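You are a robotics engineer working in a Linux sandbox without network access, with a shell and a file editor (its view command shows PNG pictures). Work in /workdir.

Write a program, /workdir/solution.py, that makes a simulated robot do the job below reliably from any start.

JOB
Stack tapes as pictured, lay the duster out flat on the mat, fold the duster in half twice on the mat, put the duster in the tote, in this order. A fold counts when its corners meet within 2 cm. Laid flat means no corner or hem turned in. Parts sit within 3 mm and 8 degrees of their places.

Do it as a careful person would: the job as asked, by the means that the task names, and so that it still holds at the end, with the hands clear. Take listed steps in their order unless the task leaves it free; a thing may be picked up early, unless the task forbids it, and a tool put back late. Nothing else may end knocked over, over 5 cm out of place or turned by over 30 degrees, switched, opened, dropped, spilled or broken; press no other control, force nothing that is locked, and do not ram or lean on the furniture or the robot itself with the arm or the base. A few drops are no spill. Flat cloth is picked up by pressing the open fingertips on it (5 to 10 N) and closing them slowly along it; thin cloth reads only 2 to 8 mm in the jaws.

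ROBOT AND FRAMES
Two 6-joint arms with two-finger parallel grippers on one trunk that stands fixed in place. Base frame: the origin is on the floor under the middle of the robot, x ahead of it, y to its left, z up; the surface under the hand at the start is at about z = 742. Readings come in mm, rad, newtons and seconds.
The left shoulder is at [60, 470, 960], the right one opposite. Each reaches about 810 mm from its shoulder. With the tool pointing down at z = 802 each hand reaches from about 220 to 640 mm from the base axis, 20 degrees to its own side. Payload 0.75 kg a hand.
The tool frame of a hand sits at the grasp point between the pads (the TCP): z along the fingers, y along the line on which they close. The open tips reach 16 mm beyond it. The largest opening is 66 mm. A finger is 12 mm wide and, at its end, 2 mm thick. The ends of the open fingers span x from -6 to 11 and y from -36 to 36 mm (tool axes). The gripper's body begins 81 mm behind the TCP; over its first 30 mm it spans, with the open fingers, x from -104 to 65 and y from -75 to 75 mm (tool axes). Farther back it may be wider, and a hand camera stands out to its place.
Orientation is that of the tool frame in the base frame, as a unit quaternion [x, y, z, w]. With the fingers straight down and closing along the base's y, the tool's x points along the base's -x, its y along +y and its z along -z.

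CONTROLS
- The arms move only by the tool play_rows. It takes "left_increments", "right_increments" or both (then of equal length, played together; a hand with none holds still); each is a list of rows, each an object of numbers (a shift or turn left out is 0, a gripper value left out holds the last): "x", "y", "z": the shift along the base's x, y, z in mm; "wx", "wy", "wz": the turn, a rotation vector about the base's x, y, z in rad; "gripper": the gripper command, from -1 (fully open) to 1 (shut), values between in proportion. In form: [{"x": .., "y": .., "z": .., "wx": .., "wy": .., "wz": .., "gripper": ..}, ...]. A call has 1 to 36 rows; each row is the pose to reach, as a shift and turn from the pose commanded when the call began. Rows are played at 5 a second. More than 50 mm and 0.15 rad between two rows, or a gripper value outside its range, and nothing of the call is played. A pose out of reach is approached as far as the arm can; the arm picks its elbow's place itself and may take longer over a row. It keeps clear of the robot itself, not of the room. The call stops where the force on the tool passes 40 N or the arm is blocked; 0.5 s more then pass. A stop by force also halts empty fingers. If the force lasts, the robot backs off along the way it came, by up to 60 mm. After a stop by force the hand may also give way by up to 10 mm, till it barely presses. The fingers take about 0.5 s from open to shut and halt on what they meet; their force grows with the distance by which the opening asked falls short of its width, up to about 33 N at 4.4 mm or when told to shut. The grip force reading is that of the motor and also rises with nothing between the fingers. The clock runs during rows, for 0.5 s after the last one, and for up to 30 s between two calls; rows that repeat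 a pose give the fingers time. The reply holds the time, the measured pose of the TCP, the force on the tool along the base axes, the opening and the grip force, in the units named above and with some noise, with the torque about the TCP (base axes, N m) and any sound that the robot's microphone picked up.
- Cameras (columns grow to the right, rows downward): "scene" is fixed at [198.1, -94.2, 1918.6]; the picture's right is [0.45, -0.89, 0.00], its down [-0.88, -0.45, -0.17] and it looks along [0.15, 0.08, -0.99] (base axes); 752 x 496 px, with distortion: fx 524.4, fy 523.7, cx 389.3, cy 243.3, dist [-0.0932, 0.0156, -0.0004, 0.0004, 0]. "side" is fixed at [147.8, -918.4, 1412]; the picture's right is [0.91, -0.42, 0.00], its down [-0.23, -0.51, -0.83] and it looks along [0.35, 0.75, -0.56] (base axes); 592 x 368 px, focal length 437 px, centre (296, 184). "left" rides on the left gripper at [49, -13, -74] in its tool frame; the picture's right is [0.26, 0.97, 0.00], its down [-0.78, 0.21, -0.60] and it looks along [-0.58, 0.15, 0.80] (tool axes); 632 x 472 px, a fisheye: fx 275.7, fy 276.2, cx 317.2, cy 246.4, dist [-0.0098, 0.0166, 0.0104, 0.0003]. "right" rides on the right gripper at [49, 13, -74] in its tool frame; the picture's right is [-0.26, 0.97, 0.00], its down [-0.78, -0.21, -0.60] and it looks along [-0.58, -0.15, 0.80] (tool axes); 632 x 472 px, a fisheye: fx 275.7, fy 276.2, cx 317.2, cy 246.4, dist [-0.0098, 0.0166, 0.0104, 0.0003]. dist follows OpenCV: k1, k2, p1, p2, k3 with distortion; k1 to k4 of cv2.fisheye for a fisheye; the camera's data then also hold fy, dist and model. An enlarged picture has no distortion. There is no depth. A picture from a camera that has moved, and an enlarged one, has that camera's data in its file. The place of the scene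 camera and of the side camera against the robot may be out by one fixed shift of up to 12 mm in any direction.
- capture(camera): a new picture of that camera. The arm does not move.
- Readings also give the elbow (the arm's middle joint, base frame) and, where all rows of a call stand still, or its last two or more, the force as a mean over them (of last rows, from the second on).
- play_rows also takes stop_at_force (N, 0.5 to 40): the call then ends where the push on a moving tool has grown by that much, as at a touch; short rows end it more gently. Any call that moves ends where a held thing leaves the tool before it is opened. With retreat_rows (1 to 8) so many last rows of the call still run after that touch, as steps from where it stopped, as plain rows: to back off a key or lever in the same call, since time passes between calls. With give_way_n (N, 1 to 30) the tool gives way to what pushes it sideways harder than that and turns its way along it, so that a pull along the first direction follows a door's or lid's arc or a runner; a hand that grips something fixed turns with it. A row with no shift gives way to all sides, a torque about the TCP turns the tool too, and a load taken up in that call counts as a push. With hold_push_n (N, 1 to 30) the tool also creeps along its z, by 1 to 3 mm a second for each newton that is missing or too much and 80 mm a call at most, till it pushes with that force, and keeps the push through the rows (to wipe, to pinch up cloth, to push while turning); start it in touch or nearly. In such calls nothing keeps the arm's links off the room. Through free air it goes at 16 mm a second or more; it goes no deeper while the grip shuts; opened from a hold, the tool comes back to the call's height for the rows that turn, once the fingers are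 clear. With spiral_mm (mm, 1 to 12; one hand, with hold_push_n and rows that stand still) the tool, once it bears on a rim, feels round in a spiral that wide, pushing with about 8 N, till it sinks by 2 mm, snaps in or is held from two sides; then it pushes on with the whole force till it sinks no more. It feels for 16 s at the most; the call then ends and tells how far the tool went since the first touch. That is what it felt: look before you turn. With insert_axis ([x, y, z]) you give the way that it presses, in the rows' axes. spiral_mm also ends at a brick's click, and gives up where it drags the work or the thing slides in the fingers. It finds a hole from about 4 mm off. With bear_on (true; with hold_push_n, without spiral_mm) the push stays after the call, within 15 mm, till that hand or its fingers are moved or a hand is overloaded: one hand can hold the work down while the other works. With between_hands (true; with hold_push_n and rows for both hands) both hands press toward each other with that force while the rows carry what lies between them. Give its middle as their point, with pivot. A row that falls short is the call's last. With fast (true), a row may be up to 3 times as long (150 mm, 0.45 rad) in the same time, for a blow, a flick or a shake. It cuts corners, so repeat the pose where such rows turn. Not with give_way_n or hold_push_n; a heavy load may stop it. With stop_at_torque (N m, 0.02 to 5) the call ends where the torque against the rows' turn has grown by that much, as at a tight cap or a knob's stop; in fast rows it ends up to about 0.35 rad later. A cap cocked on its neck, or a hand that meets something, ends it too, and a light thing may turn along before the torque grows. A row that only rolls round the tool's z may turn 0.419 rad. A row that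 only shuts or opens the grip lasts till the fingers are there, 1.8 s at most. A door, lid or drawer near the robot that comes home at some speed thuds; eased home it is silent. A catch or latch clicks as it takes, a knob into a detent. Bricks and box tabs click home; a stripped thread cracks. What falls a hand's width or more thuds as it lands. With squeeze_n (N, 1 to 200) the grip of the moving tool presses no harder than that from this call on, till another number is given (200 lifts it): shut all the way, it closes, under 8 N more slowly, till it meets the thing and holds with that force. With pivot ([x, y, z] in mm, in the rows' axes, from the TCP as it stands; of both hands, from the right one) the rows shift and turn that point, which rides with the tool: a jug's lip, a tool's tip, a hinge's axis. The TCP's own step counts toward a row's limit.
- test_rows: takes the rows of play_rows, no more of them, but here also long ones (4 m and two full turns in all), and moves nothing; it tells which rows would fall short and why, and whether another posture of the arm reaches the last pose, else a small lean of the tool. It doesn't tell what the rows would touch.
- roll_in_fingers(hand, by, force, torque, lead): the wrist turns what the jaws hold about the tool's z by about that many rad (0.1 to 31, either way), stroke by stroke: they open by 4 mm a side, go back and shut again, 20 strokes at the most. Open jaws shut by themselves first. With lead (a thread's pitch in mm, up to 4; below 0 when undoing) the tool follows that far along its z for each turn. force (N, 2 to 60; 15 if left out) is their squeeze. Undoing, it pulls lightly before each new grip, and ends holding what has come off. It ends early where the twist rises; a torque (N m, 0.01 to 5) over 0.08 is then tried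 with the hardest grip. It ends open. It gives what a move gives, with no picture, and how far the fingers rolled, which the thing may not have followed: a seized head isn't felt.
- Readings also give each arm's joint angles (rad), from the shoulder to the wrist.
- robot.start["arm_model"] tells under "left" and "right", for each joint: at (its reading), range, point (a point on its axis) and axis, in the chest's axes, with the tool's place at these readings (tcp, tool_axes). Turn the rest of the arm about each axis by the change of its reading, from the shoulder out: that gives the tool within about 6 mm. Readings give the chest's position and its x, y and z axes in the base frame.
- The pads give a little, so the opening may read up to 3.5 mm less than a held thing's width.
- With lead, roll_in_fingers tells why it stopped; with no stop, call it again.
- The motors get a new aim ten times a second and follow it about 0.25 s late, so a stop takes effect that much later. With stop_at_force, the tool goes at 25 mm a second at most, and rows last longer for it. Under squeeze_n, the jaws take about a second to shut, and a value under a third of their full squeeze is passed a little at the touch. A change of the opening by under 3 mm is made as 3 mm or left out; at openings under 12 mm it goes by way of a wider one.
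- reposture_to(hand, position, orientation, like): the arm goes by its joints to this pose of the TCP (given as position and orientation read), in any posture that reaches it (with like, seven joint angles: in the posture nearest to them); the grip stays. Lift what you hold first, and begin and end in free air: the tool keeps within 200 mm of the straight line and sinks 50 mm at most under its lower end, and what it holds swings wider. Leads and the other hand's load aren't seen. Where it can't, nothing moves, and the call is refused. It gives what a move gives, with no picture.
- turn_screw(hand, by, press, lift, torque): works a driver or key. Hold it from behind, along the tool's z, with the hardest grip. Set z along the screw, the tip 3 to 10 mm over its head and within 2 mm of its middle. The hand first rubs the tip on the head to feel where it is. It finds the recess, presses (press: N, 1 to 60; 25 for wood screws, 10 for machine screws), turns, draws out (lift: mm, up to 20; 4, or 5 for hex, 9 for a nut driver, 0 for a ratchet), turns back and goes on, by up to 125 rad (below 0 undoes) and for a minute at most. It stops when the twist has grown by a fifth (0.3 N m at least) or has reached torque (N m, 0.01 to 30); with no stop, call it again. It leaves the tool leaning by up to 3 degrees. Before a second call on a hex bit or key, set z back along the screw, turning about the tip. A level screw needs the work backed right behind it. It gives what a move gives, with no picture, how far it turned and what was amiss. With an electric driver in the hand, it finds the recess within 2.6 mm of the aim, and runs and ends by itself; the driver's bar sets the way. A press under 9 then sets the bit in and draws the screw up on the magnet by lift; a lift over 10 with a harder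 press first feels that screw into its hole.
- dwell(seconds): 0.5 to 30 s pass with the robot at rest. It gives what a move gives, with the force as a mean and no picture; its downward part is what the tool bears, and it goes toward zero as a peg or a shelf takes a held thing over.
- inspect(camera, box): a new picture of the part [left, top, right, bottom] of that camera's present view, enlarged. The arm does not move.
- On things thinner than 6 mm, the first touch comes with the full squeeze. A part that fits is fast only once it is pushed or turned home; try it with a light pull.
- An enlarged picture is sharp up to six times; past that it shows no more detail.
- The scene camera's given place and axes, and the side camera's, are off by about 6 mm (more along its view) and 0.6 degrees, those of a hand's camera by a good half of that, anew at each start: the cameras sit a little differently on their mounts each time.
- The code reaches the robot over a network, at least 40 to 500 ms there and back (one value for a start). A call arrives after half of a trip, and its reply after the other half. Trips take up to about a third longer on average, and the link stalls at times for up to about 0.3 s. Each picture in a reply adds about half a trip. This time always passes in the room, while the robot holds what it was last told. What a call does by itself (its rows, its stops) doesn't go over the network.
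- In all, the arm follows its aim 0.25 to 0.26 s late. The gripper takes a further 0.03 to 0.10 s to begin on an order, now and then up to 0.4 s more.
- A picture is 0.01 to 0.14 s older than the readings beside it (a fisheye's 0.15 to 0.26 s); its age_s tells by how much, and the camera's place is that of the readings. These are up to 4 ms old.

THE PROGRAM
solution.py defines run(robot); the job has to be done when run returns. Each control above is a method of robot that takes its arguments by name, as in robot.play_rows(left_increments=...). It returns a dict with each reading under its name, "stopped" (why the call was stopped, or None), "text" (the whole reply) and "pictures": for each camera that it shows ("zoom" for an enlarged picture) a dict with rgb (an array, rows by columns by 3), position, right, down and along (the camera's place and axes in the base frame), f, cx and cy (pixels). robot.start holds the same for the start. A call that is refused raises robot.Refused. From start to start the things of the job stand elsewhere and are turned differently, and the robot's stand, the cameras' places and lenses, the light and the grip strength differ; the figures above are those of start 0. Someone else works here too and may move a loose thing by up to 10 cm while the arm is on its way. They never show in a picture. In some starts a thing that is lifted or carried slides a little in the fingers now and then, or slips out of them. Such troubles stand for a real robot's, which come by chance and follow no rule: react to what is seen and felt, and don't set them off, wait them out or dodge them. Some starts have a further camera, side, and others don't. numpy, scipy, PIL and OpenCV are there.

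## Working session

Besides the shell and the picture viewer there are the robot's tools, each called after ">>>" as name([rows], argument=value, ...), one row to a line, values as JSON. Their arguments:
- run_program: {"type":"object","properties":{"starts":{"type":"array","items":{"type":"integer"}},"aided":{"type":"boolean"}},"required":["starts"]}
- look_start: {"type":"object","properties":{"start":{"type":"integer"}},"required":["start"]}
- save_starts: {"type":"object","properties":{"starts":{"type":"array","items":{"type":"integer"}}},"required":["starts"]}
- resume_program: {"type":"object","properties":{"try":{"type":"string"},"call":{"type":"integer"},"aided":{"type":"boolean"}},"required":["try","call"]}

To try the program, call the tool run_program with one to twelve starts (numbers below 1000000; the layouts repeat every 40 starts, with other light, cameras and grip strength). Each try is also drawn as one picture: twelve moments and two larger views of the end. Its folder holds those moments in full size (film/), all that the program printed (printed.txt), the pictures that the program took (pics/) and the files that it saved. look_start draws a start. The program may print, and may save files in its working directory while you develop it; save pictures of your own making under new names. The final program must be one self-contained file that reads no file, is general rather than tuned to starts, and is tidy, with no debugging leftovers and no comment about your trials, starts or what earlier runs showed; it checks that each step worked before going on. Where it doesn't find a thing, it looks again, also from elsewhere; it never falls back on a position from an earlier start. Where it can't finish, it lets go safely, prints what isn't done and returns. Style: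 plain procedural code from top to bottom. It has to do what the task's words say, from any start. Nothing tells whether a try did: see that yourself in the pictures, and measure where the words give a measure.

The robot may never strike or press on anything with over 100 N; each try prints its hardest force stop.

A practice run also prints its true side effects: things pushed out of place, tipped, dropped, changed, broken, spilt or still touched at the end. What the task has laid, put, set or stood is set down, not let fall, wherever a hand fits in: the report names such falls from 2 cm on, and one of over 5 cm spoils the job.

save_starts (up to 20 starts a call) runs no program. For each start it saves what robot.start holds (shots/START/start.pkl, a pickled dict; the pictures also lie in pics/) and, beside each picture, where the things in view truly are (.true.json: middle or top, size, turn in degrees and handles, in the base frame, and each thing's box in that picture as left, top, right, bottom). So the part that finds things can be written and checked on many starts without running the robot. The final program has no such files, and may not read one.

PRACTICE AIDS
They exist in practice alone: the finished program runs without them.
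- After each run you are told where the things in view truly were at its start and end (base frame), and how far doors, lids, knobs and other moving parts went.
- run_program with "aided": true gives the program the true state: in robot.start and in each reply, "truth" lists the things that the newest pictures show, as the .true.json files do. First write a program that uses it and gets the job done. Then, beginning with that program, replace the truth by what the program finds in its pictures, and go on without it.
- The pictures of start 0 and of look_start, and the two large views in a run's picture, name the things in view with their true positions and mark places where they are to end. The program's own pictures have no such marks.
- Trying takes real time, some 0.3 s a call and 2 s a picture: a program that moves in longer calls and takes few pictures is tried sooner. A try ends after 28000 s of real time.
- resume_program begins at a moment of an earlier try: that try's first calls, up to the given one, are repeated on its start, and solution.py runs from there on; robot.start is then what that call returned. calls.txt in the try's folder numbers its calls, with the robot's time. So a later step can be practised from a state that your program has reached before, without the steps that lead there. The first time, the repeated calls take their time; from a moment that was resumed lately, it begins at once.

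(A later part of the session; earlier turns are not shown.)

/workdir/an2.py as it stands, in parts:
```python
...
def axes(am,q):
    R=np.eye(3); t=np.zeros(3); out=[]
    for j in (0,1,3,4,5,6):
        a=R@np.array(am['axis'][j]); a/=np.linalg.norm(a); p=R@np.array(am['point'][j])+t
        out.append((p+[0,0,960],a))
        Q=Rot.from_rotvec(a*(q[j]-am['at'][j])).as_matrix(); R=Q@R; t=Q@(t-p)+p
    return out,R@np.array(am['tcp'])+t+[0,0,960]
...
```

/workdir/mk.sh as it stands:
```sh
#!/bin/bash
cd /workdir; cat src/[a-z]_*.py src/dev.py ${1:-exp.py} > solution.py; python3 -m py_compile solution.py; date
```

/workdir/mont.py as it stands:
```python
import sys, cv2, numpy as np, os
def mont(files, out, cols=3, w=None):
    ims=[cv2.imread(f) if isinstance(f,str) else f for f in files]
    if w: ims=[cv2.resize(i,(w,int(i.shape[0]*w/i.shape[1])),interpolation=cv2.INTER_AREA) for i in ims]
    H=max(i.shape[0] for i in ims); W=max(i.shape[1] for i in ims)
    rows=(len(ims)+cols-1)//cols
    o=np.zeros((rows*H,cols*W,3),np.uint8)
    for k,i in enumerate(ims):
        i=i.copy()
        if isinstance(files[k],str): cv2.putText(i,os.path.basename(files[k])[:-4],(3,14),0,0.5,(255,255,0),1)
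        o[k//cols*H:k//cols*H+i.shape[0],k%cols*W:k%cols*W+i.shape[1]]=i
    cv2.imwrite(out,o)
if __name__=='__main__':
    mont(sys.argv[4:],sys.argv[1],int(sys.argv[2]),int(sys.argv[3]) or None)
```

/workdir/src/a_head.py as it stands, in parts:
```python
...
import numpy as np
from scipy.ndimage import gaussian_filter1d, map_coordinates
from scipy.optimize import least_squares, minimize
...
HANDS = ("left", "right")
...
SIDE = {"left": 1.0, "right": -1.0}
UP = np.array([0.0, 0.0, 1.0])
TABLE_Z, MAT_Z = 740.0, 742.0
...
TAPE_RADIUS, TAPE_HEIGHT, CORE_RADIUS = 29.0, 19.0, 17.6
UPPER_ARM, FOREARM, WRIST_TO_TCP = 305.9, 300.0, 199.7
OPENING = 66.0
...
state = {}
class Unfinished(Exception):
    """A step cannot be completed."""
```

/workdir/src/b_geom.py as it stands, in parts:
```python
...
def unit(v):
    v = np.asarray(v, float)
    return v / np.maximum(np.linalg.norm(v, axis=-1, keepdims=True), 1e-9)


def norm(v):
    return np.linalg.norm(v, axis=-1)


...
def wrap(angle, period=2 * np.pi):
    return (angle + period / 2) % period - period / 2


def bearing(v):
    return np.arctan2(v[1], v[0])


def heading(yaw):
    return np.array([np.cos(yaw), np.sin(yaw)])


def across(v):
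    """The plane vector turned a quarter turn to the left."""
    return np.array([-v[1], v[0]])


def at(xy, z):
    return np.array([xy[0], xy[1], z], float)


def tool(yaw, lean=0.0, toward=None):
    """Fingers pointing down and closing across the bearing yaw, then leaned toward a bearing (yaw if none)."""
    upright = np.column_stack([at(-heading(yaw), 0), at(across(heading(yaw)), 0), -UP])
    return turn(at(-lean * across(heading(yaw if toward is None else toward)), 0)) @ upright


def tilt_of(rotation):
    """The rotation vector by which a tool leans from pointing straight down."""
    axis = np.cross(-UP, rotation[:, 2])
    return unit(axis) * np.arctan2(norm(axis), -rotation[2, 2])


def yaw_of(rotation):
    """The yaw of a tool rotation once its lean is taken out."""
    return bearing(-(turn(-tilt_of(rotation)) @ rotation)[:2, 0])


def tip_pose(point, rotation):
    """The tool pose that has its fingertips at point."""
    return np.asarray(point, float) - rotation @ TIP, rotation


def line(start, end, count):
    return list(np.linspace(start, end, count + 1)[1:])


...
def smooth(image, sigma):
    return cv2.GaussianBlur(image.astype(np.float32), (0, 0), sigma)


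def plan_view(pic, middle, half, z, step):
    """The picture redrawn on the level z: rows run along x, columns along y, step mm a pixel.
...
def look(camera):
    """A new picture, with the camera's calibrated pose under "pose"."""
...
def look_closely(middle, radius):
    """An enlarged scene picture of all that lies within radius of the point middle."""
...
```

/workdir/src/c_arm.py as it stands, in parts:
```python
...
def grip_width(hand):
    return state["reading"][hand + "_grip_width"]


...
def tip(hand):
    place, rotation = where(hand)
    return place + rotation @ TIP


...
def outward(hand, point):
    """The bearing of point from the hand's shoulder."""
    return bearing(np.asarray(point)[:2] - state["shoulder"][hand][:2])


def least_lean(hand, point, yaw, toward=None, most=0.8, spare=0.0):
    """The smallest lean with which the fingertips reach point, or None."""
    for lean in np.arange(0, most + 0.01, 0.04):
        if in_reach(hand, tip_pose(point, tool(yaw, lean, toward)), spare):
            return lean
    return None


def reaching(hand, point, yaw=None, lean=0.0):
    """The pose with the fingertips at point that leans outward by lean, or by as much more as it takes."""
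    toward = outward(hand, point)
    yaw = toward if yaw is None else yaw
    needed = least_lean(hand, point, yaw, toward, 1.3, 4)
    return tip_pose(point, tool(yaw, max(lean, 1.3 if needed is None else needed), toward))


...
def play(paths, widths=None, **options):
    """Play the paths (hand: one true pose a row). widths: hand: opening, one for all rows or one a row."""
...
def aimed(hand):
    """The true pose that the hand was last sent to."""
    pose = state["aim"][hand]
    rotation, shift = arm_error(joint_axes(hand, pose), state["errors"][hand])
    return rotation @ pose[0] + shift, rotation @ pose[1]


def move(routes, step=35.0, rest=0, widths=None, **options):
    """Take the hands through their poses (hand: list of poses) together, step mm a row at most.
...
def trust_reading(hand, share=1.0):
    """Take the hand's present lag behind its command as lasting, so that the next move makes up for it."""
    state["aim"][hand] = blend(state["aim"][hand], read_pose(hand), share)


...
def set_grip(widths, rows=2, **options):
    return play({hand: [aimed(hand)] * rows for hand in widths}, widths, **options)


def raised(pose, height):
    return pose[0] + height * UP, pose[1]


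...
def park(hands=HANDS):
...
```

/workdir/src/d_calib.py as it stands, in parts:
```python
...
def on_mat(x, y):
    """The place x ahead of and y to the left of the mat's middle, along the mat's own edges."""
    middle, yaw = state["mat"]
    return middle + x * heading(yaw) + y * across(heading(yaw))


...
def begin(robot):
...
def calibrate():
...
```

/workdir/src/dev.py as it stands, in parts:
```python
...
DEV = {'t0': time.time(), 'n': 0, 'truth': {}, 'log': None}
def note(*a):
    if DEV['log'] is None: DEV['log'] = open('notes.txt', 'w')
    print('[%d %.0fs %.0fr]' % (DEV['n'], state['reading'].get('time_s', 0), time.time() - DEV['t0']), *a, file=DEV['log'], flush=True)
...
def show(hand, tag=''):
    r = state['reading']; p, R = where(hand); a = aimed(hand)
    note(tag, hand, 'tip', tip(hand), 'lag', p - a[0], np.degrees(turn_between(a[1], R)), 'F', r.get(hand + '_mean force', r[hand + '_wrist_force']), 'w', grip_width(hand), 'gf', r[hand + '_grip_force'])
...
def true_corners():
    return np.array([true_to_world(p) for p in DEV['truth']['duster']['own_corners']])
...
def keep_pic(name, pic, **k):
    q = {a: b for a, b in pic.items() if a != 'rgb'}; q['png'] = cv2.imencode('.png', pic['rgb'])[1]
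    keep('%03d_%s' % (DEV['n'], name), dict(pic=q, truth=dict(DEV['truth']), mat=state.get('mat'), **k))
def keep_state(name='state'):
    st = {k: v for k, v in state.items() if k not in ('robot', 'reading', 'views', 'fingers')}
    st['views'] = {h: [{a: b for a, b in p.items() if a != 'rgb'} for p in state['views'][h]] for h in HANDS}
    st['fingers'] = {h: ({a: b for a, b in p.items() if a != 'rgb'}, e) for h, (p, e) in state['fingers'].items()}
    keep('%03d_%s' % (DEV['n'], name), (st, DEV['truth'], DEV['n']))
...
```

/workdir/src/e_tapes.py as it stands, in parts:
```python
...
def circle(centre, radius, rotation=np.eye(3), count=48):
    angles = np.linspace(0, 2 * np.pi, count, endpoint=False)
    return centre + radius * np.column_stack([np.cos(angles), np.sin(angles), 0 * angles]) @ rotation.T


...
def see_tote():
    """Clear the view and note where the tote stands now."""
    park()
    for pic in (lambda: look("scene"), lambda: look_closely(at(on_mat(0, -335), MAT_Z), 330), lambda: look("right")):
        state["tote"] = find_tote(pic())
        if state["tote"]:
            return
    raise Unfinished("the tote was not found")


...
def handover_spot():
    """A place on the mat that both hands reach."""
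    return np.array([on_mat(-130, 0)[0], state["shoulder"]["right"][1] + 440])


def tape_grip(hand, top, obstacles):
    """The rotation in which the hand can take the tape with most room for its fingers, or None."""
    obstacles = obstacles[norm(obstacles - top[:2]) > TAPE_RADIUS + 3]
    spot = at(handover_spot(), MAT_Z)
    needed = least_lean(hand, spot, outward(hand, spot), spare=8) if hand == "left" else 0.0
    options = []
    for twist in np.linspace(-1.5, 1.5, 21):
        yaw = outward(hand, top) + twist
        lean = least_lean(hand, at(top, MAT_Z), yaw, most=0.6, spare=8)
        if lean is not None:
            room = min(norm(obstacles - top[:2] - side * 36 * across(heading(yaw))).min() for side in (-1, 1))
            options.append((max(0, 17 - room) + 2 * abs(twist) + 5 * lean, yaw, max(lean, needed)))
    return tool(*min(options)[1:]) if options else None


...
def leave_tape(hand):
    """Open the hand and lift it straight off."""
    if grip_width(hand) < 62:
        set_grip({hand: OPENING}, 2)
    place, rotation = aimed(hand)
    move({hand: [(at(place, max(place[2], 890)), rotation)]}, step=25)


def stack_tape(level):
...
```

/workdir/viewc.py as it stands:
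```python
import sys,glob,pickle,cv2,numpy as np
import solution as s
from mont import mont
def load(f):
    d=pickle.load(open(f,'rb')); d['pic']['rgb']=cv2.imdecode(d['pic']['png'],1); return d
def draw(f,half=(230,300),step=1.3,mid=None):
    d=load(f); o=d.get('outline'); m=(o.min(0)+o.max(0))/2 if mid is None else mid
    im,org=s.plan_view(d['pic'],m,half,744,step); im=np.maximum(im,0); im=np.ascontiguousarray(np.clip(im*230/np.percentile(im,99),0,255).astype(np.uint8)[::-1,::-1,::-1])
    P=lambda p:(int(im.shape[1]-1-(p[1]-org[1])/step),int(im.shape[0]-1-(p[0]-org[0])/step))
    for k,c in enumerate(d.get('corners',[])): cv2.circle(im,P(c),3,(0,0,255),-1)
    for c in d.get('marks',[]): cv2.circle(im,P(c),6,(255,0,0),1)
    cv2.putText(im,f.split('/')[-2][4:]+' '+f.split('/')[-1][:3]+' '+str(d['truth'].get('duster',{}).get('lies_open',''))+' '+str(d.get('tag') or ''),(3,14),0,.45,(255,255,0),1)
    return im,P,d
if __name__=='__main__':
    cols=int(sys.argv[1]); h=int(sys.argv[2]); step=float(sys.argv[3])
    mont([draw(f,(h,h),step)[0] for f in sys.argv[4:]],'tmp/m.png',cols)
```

View /workdir/runs/009_start6/film.png

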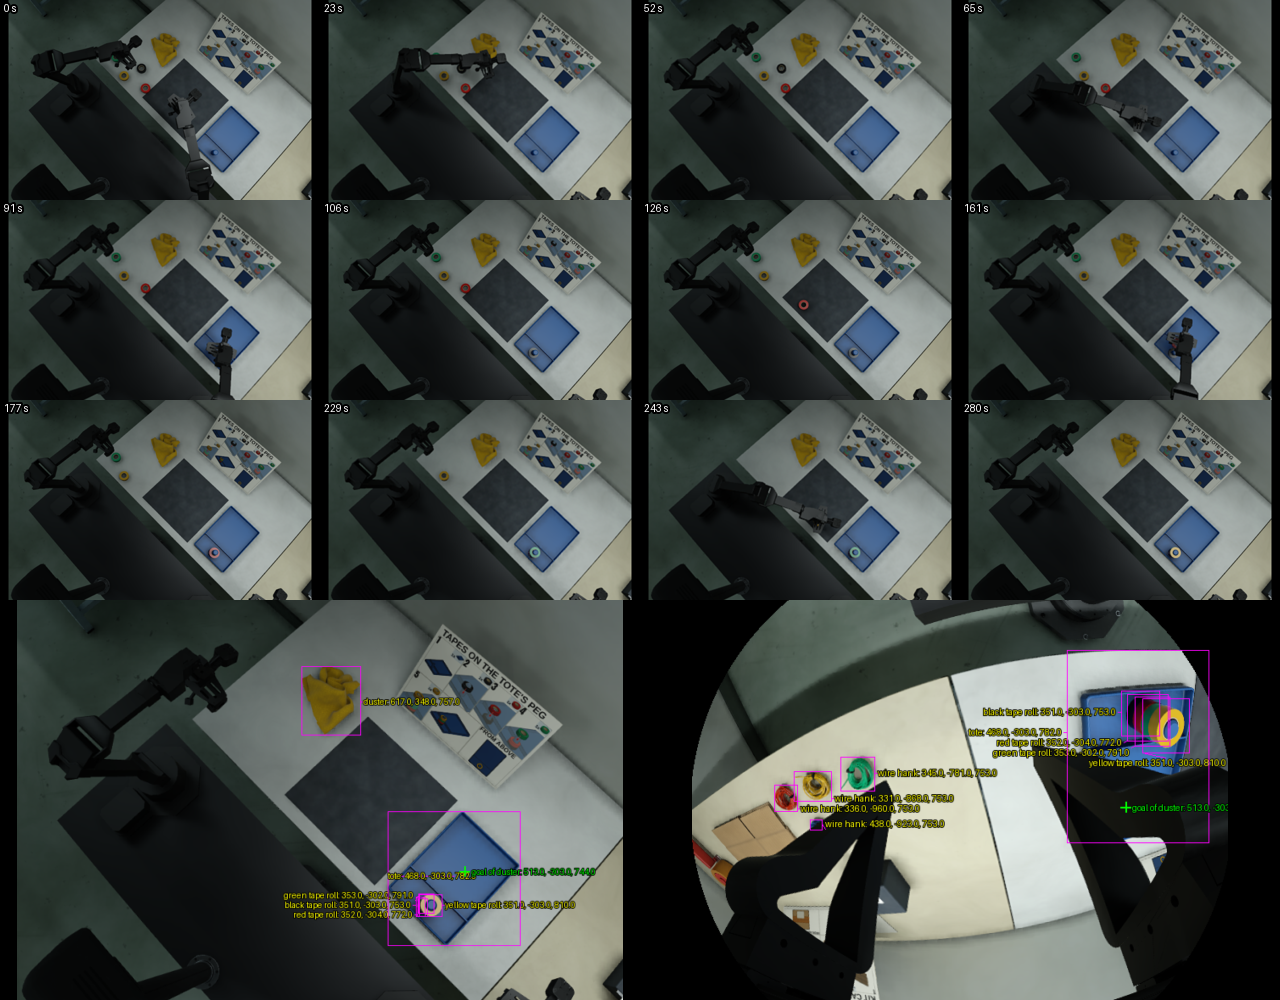

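```bash
cd /workdir && python3 - <<'E'
p='/workdir/src/e_tapes.py'; s=open(p).read()
s=s.replace('''state["shoulder"]["right"][1] + 440])''','''state["shoulder"]["right"][1] + 455])''')
s=s.replace("outward(hand, spot), spare=8)","outward(hand, spot), spare=30)")
s=s.replace("yaw, most=0.6, spare=8)","yaw, most=0.6, spare=14)")
s=s.replace('''    place, rotation = aimed(hand)
    move({hand: [(at(place, max(place[2], 890)), rotation)]}, step=25)
''','''    here, yaw = tip(hand), yaw_of(aimed(hand)[1])
    move({hand: [raised(aimed(hand), 40), reaching(hand, at(here, max(here[2] + 40, 875)), yaw)]}, step=25)
''')
s=s.replace("lambda: look(\"right\")):","lambda: look(\"right\")):")
open(p,'w').write(s)
p='/workdir/src/a_head.py'; s=open(p).read()
s=s.replace("UPPER_ARM,","DUSTER_SIDE = 300.0\nUPPER_ARM,",1)
open(p,'w').write(s)
E
cat > src/f_cloth.py <<'E'
# ---------------------------------------------------------------- seeing the duster

def yellowness(colours):
    red, green, blue = np.moveaxis(colours, -1, 0)
    return (np.minimum(red, 1.15 * green) - blue) / (np.maximum(red, green) + 20) * (green > 0.5 * red)


def cloth_outline(pic, middle, half, z=MAT_Z + 2):
    """The outline of the largest yellow patch, anticlockwise with a point every mm, or None."""
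    colours, origin = plan_view(pic, middle, half, z, 1.0)
    mask = (smooth(yellowness(colours), 0.8) > 0.3).astype(np.uint8)
    mask = cv2.morphologyEx(mask, cv2.MORPH_OPEN, np.ones((3, 3), np.uint8))
    contours = cv2.findContours(mask, cv2.RETR_EXTERNAL, cv2.CHAIN_APPROX_NONE)[0]
    if not contours or max(map(cv2.contourArea, contours)) < 6000:
        return None
    points = max(contours, key=cv2.contourArea)[:, 0, ::-1] + origin
    if cv2.contourArea(points.astype(np.float32), True) < 0:
        points = points[::-1]
    points = gaussian_filter1d(points, 1.2, axis=0, mode="wrap")
    closed = np.vstack([points, points[:1]])
    run = np.r_[0, np.cumsum(norm(np.diff(closed, axis=0)))]
    return np.column_stack([np.interp(np.arange(0, run[-1], 1.0), run, closed[:, i]) for i in (0, 1)])


def see_duster():
    """Clear the view and return the duster's outline."""
    park()
    for camera in ("scene", "scene", "left", "right"):
        rough = cloth_outline(look(camera), on_mat(0, 60), (280, 600))
        if rough is None:
            continue
        middle = (rough.min(0) + rough.max(0)) / 2
        radius = norm(rough - middle).max() + 25
        pic = look_closely(at(middle, MAT_Z), radius)
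        outline = cloth_outline(pic, middle, radius)
        if outline is not None:
            log_cloth(pic, outline)  # DEV
            return outline
    raise Unfinished("the duster was not found")


def openness(outline):
    """The share of the whole duster's area that the outline holds."""
    return cv2.contourArea(outline.astype(np.float32)) / DUSTER_SIDE ** 2


def angles_along(outline, span):
    """The inner angle at each point of the outline, between the points span mm before and after it."""
    before, after = np.roll(outline, span, 0) - outline, np.roll(outline, -span, 0) - outline
    return (bearing(before.T) - bearing(after.T)) % (2 * np.pi)


def find_corners(outline, widest=2.2):
    """Indices of the outline's convex corners."""
    angles = angles_along(outline, 14)
    return np.flatnonzero((angles < widest) & (angles == minimum_filter1d(angles, 25, mode="wrap")))


def stretch(outline, first, last):
    """The part of the outline from one index to another."""
    return np.roll(outline, -first, 0)[:(last - first) % len(outline) + 1]


def bulge(points):
    """How far points stray from the line between the first and the last."""
    return abs((points - points[0]) @ across(unit(points[-1] - points[0]))).max()


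def spot_at(outline, index, inset=20.0):
    """A place to pinch just inside the outline, and the direction that leads inward there."""
    point, before, after = (outline[(index + step) % len(outline)] for step in (0, -28, 28))
    inward = unit(unit(before - point) + unit(after - point) + 0.5 * across(unit(after - before)))
    return point + inset * inward, inward


def fit_box(outline):
    """The corners, anticlockwise, where the four main sides of a roughly oblong outline meet."""
    corners = cv2.boxPoints(cv2.minAreaRect(outline.astype(np.float32))).astype(float)
    corners = corners if cv2.contourArea(corners.astype(np.float32), True) > 0 else corners[::-1]
    for _ in range(2):
        ends = [norm(outline - corner).argmin() for corner in corners]
        lines = []
        for first, last in zip(ends, np.roll(ends, -1)):
            side = stretch(outline, first, last)
            side = side[len(side) // 7:len(side) - len(side) // 7]
            if len(side) < 20:
                return corners
            lines.append(cv2.fitLine(side.astype(np.float32), cv2.DIST_HUBER, 0, 0.01, 0.01).reshape(2, 2))
        for k in range(4):
            (way, point), (next_way, next_point) = lines[k - 1], lines[k]
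            if abs(across(next_way) @ way) > 0.5:
                corners[k] = point + way * (across(next_way) @ (next_point - point)) / (across(next_way) @ way)
    return corners


def box_misfit(outline, corners):
    """How far the outline stays from each corner, and how far it strays from the sides."""
    polygon = corners.astype(np.float32)
    strays = [abs(cv2.pointPolygonTest(polygon, (float(x), float(y)), True)) for x, y in outline[::3]]
    return np.array([norm(outline - corner).min() for corner in corners]), max(strays)


def from_mat(points):
    """Places in the mat's own axes."""
    middle, yaw = state["mat"]
    return (np.asarray(points)[..., :2] - middle) @ np.array([heading(yaw), across(heading(yaw))]).T


def lies_flat(outline):
    """Whether the outline is the whole square, with every corner out."""
    corners = fit_box(outline)
    gaps, stray = box_misfit(outline, corners)
    sides = norm(corners - np.roll(corners, 1, 0))
    note('flat? open %.3f' % openness(outline), 'sides', sides, 'gaps', gaps, 'stray %.1f' % stray, 'at', from_mat(corners).round().tolist())  # DEV
    return openness(outline) > 0.95 and sides.min() > 0.965 * DUSTER_SIDE and gaps.max() < 8 and stray < 7


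# ---------------------------------------------------------------- handling the duster

def pinch_rotation(hand, xy, yaw):
    """A rotation near yaw (or its reverse) with which both fingertips reach the table at xy, or None."""
    ahead = outward(hand, xy)
    twist = wrap(yaw - ahead, np.pi)
    options = []
    for share in np.linspace(1, 0, 7):
        lean = least_lean(hand, at(xy, MAT_Z), ahead + share * twist, spare=8)
        if lean is not None:
            options.append((lean + 0.35 * (1 - share) * abs(twist), ahead + share * twist, lean))
    return tool(*min(options)[1:]) if options else None


def can_pinch(hand, xy, most=0.76):
    return least_lean(hand, at(xy, MAT_Z), outward(hand, xy), most=most, spare=8) is not None


def pinch(spots, width=30.0, push=7.0):
    """Pinch up the cloth at spots (hand: (xy, direction of the ridge)); the hands stay down."""
    rotations = {hand: pinch_rotation(hand, xy, bearing(ridge)) for hand, (xy, ridge) in spots.items()}
    move({hand: [reaching(hand, at(xy, MAT_Z + 130), yaw_of(rotations[hand])), tip_pose(at(xy, MAT_Z + 70), rotations[hand])]
          for hand, (xy, _) in spots.items()}, widths={hand: width for hand in spots})
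    for height in (34, 14, 2):
        for hand in spots:
            trust_reading(hand)
        move({hand: [tip_pose(at(xy, MAT_Z + height), rotations[hand])] for hand, (xy, _) in spots.items()}, step=12)
    play({hand: [aimed(hand)] * 6 for hand in spots}, hold_push_n=push)
    steps = np.r_[np.arange(width - 5, 12, -5), 0]
    play({hand: [aimed(hand)] * len(steps) for hand in spots}, {hand: steps for hand in spots}, hold_push_n=push)
    set_grip({hand: 0.0 for hand in spots}, 2)
    for hand in spots: log_pinch(hand, spots[hand], rotations[hand])  # DEV


def carry(routes, yaws, step=25.0, rest=0):
    """Take the fingertips through points (hand: list), turning the hands evenly to yaws on the way."""
    poses = {}
    for hand, points in routes.items():
        place, rotation = aimed(hand)
        start = outward(hand, place) + wrap(yaw_of(rotation) - outward(hand, place))
        shares = np.arange(1, len(points) + 1) / len(points)
        poses[hand] = []
        for point, share in zip(points, shares):
            twist = np.clip(start + share * (yaws[hand] - start) - outward(hand, point), -2.5, 2.5)
            poses[hand].append(reaching(hand, point, outward(hand, point) + twist))
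    return move(poses, step, rest)


def hand_yaw(hand):
    """The hand's yaw, counted from its arm's bearing so that it tells how far the wrist is wound."""
    place, rotation = aimed(hand)
    return outward(hand, place) + wrap(yaw_of(rotation) - outward(hand, place))


def let_go(hands, width=32.0):
    """Open the fingers slowly, which smooths the pinched ridge, and lift the hands off."""
    steps = np.linspace(14, width, 4)
    play({hand: [aimed(hand)] * len(steps) for hand in hands}, {hand: steps for hand in hands})
    carry({hand: [tip(hand) + 80 * UP] for hand in hands}, {hand: hand_yaw(hand) for hand in hands}, 20)


def hang_and_trail(spot):
    """Lift the duster by one spot until it hangs free and trail it down leftward, which lays a corner bare."""
    x = on_mat(-70, 0)[0]
    start = next(at((x, y), MAT_Z + 405) for y in np.arange(on_mat(0, -160)[1], 400, 10)
                 if least_lean("left", at((x, y), MAT_Z + 405), 0, outward("left", (x, y)), 1.15, 8) is not None)
    end = at(start[:2] + (25, 460), MAT_Z + 8)
    pinch({"left": spot})
    yaw = hand_yaw("left") + bearing(start - end) - bearing(spot[1])
    yaws = {"left": outward("left", end) + np.clip(wrap(yaw - outward("left", end)), -1.8, 1.8)}
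    top = at(spot[0] + 0.3 * (start[:2] - spot[0]), start[2])
    carry({"left": line(tip("left"), top, 4) + line(top, start, 4)}, yaws, 35, 5)
    carry({"left": line(start, end, 8)}, yaws)
    let_go(["left"])


def fetch(spot):
    """The right hand draws the duster to where the left one reaches it."""
    pinch({"right": spot})
    goal = at((on_mat(-60, 0)[0], 90), MAT_Z + 8)
    carry({"right": [tip("right") + 160 * UP, goal + 160 * UP, goal]}, {"right": outward("right", goal)})
    let_go(["right"])


def pull(hand):
    """The force across the arm's plane, where the joints' friction hardly shows."""
    force = np.array(state["reading"].get(hand + "_mean force", state["reading"][hand + "_wrist_force"]))
    return -SIDE[hand] * force[:2] @ across(heading(outward(hand, tip(hand))))


def hands_apart(middle, direction, span):
    """The two hands' points, span apart about middle, the left one along direction."""
    return {hand: middle + at(SIDE[hand] * span / 2 * direction, 0) for hand in HANDS}


def carry_both(stages, yaws, step=25.0, rest=0):
    return carry({hand: [stage[hand] for stage in stages] for hand in HANDS}, yaws, step, rest)


def spread(spots, by_corners):
    """Lift the duster by two spots (hand: (xy, inward)), draw it taut and trail it down over the mat."""
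    pinch(spots)
    held = tip("left") - tip("right")
    middle, span = (tip("left") + tip("right")) / 2, norm(held[:2]) - 8
    sideways = across(heading(state["mat"][1]))
    swing = wrap(bearing(sideways) - bearing(held))
    yaws = {hand: hand_yaw(hand) + swing for hand in HANDS}
    body = spots["left"][1] + spots["right"][1]
    away = not by_corners or body @ across(held) > 0
    side = np.clip(-state["mat"][0][1], -25, 25)
    depth = 285 if by_corners else 255
    high = at(on_mat(-40, side if by_corners else max(side, 0)), MAT_Z + depth + 35)
    carry_both([hands_apart(at(middle[:2] + share ** 2 * (high - middle)[:2], MAT_Z + (depth + 35) * min(1, 1.3 * share)),
                            heading(bearing(held) + swing * share ** 2), span) for share in np.linspace(0.15, 1, 7)], yaws, 30, 3)
    while pull("left") + pull("right") < 3.5 and span < 420:
        span += 10
        carry_both([hands_apart(high, sideways, span)], yaws, 30, 2)
    note('taut', round(span), round(norm(tip('left') - tip('right')), 1), 'pull %.1f %.1f' % (pull('left'), pull('right')), grip_width('left'), grip_width('right'), 'away', away, 'swing %.2f' % swing)  # DEV
    span = norm(tip("left") - tip("right")) - 3
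    side = max(side, span / 2 - 180)

    def furthest(limit, height, most):
        return next(x for x in range(limit, -200, -5) if all(
            least_lean(hand, point, yaws[hand], outward(hand, point), most, 8) is not None
            for hand, point in hands_apart(at(on_mat(x, side), MAT_Z + height), sideways, span).items()))

    first, last = (-190, furthest(125 if by_corners else 110, 0, 0.72)) if away else (furthest(180, depth, 1.2), -150)
    start, end = at(on_mat(first, side), MAT_Z + depth), at(on_mat(last, side), MAT_Z + 5)
    carry_both([hands_apart(point, sideways, span) for point in line(high, start + 25 * UP, 3)], yaws, 25, 5)
    carry_both([hands_apart(point, sideways, span) for point in line(start, end, 8)], yaws, 25, 1)
    for hand in HANDS: show(hand, 'down %d %d' % (first, last))  # DEV
    let_go(HANDS)


def share_out(first, second):
    """The two spots dealt to the hands in the way that suits them best, with its cost; or None."""
    options = []
    for left, right in ((first, second), (second, first)):
        swing = abs(wrap(bearing(left[0] - right[0]) - np.pi / 2))
        if swing < 1.9 and can_pinch("left", left[0]) and can_pinch("right", right[0]):
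            options.append((swing, dict(left=left, right=right)))
    return min(options, key=lambda option: option[0]) if options else None


def hem_spots(outline):
    """Spots at two corners that have a whole straight hem between them, or None."""
    corners = find_corners(outline, 2.0)
    angles = angles_along(outline, 30)
    options = []
    for first in corners:
        for last in corners:
            hem = stretch(outline, first, last)
            length = norm(hem[-1] - hem[0])
            if not 0.88 < length / DUSTER_SIDE < 1.06 or len(hem) > 1.2 * length or bulge(hem) > 24:
                continue
            dealt = share_out(spot_at(outline, first), spot_at(outline, last))
            if dealt:
                doubt = abs(length - 0.99 * DUSTER_SIDE) / 10 + bulge(hem) / 8 + abs(angles[[first, last]] - np.pi / 2).sum() / 0.3
                options.append((doubt + 0.5 * dealt[0], dealt[1]))
    note('hems', np.round(sorted(o[0] for o in options), 1))  # DEV
    return min(options, key=lambda option: option[0])[1] if options else None


def slant_spots(outline):
    """Where the outline spans a diagonal: a spot at one end, and one on a hem some way short of the other."""
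    thinned = outline[::2]
    lengths = norm(thinned[:, None] - thinned[None])
    ends = 2 * np.array(np.unravel_index(lengths.argmax(), lengths.shape))
    note('diameter', lengths.max().round())  # DEV
    if lengths.max() < 1.28 * DUSTER_SIDE:
        return None
    options = []
    for corner, opposite in (ends, ends[::-1]):
        axis = unit(outline[opposite] - outline[corner])
        for step in (-110, -90, -70, 70, 90, 110):
            index = (opposite + step) % len(outline)
            aside = abs((outline[index] - outline[opposite]) @ across(axis))
            dealt = share_out(spot_at(outline, corner), spot_at(outline, index, 14))
            if dealt and aside > 35:
                crooked = bulge(stretch(outline, *((opposite, index) if step > 0 else (index, opposite))))
                options.append((abs(aside / abs(step) - 0.71) * 100 + 2 * crooked - 0.3 * aside + 5 * dealt[0], dealt[1]))
    return min(options, key=lambda option: option[0])[1] if options else None


def loose_end(hand, outline, spurned):
    """The spot within the hand's reach that is most likely a corner, or None."""
    middle = outline.mean(0)
    angles = angles_along(outline, 20)
    merit = norm(outline - middle) - 25 * abs(angles - np.pi / 2)
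    for place in spurned:
        merit -= 150 * (norm(outline - place) < 70)
    for index in np.argsort(-merit)[::3]:
        if can_pinch(hand, spot_at(outline, index)[0], 0.64):
            return spot_at(outline, index)
    return None


def lay_flat():
    """Open the duster step by step until it lies flat on the mat; its outline."""
    history, spurned = [], []
    for _ in range(9):
        outline = see_duster()
        if lies_flat(outline):
            return outline
        spots = hem_spots(outline) if openness(outline) > 0.53 else None
        slant = None if spots or history[-1:] == ["slant"] else slant_spots(outline)
        history.append("hem" if spots else "slant" if slant else "hang")
        note('ACTION', history[-1])  # DEV
        if spots or slant:
            spread(spots or slant, bool(spots))
            spurned = []
        elif loose_end("left", outline, spurned):
            hang_and_trail(loose_end("left", outline, spurned))
            spurned = [state["aim"]["left"][0][:2]]
        elif loose_end("right", outline, []):
            fetch(loose_end("right", outline, []))
        else:
            break
    raise Unfinished("the duster could not be laid flat")


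E
sed -i 's/import gaussian_filter1d, map_coordinates/import gaussian_filter1d, map_coordinates, minimum_filter1d/' src/a_head.py
cat >> src/dev.py <<'E'
def log_cloth(pic, outline):
    if 'duster' in DEV['truth']:
        keep_pic('cloth', pic, outline=outline, corners=true_corners(), tag=DEV.get('tag'))
        note('cloth open %.2f' % openness(outline), DEV['truth']['duster']['lies_open'], np.c_[from_mat(true_corners()), true_corners()[:, 2]].round().astype(int).tolist())
    else:
        keep_pic('cloth', pic, outline=outline, tag=DEV.get('tag')); note('cloth open %.2f' % openness(outline))
    keep_state()
def log_pinch(hand, spot, rot):
    d = np.sort(norm(true_corners()[:, :2] - spot[0]))[:2] if 'duster' in DEV['truth'] else None
    note('pinch', hand, from_mat(spot[0]), 'off', tip(hand) - at(spot[0], MAT_Z), 'ridge %.2f lean %.2f' % (wrap(yaw_of(rot) - bearing(spot[1]), np.pi), norm(tilt_of(rot))), 'w', grip_width(hand), 'corner', d)
E
cat > exp.py <<'E'
@guarded
def run(robot):
    begin(robot); calibrate()
    for level in range(4):
        stack_tape(level)
    lay_flat()
E
./mk.sh; cat > t4.py <<'E'
import glob,cv2,numpy as np, solution as s, pickle,sys
from viewc import load,draw
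from mont import mont
s.state['reading']={}; s.DEV['log']=sys.stdout
ims=[]
for f in sys.argv[1:]:
    st=sorted(glob.glob(f.rsplit('/',1)[0]+'/*_state.pkl'))[0]; s.state.update(pickle.load(open(st,'rb'))[0])
    im,P,d=draw(f,(230,230),1.5); o=d['outline']
    s.lies_flat(o); h=s.hem_spots(o) if s.openness(o)>.53 else None; sl=s.slant_spots(o); le=s.loose_end('left',o,[])
    for sp,col in ((h,(0,255,0)),(sl,(255,0,0)),({'left':le},(255,0,255))):
        for k,v in (sp or {}).items():
            cv2.circle(im,P(v[0]),7,col,2 if k=='left' else 1); cv2.line(im,P(v[0]),P(v[0]+20*v[1]),col,1)
    ims.append(im)
mont(ims,'tmp/m.png',5)
E
python3 t4.py runs/005_start{1,17,3,7,0}/*cloth.pkl | grep -v "flat?" | tr '\n' ' ' | sed 's/\[0 0s [0-9]*r\]//g'
```

```text
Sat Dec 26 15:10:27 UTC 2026
 diameter 226.0  diameter 458.0  diameter 436.0  diameter 443.0  diameter 223.0  diameter 408.0  diameter 418.0  hems [3.7 4.7]  diameter 403.0  diameter 215.0  diameter 380.0  diameter 429.0  hems [3.8]  diameter 335.0  diameter 222.0  diameter 400.0  diameter 409.0  diameter 335.0  diameter 228.0  diameter 427.0  diameter 415.0  diameter 318.0 
```

View /workdir/tmp/m.png

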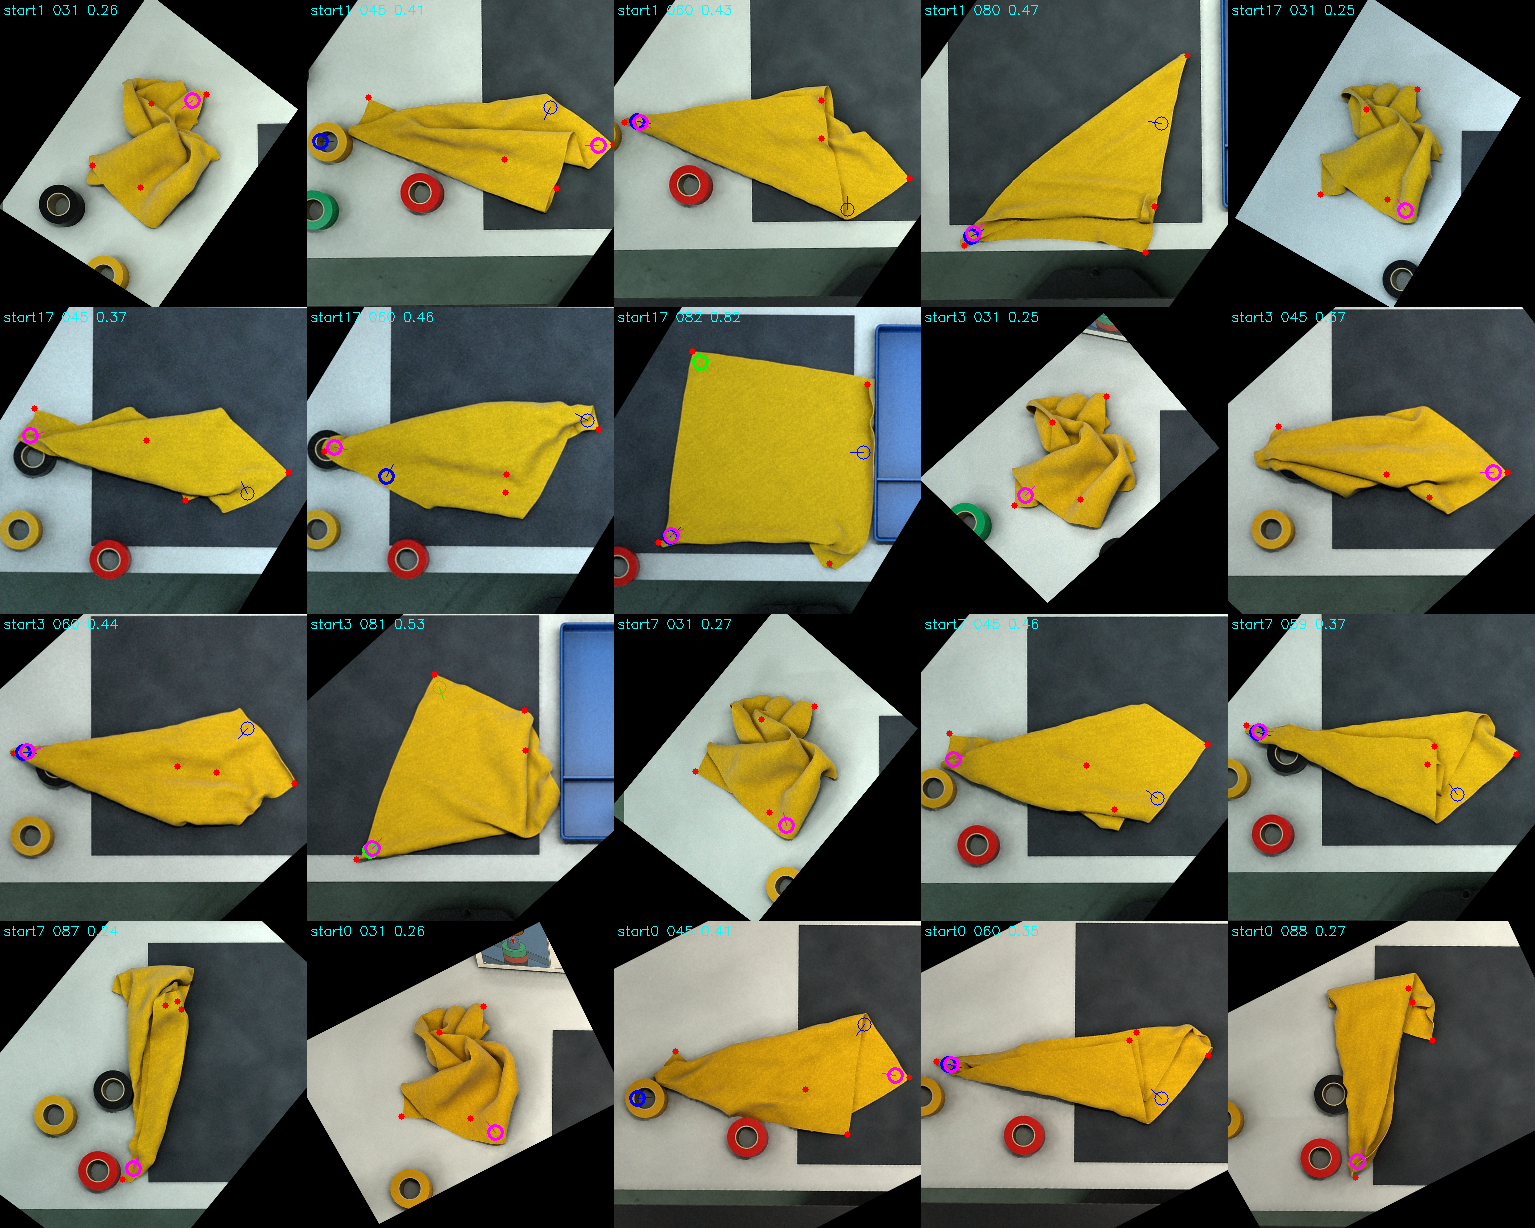

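```bash
cd /workdir && sed -i 's/if dealt and aside > 35:/if dealt and aside > 0.5 * abs(step):/' src/f_cloth.py && ./mk.sh
```

```text
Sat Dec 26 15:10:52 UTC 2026
```

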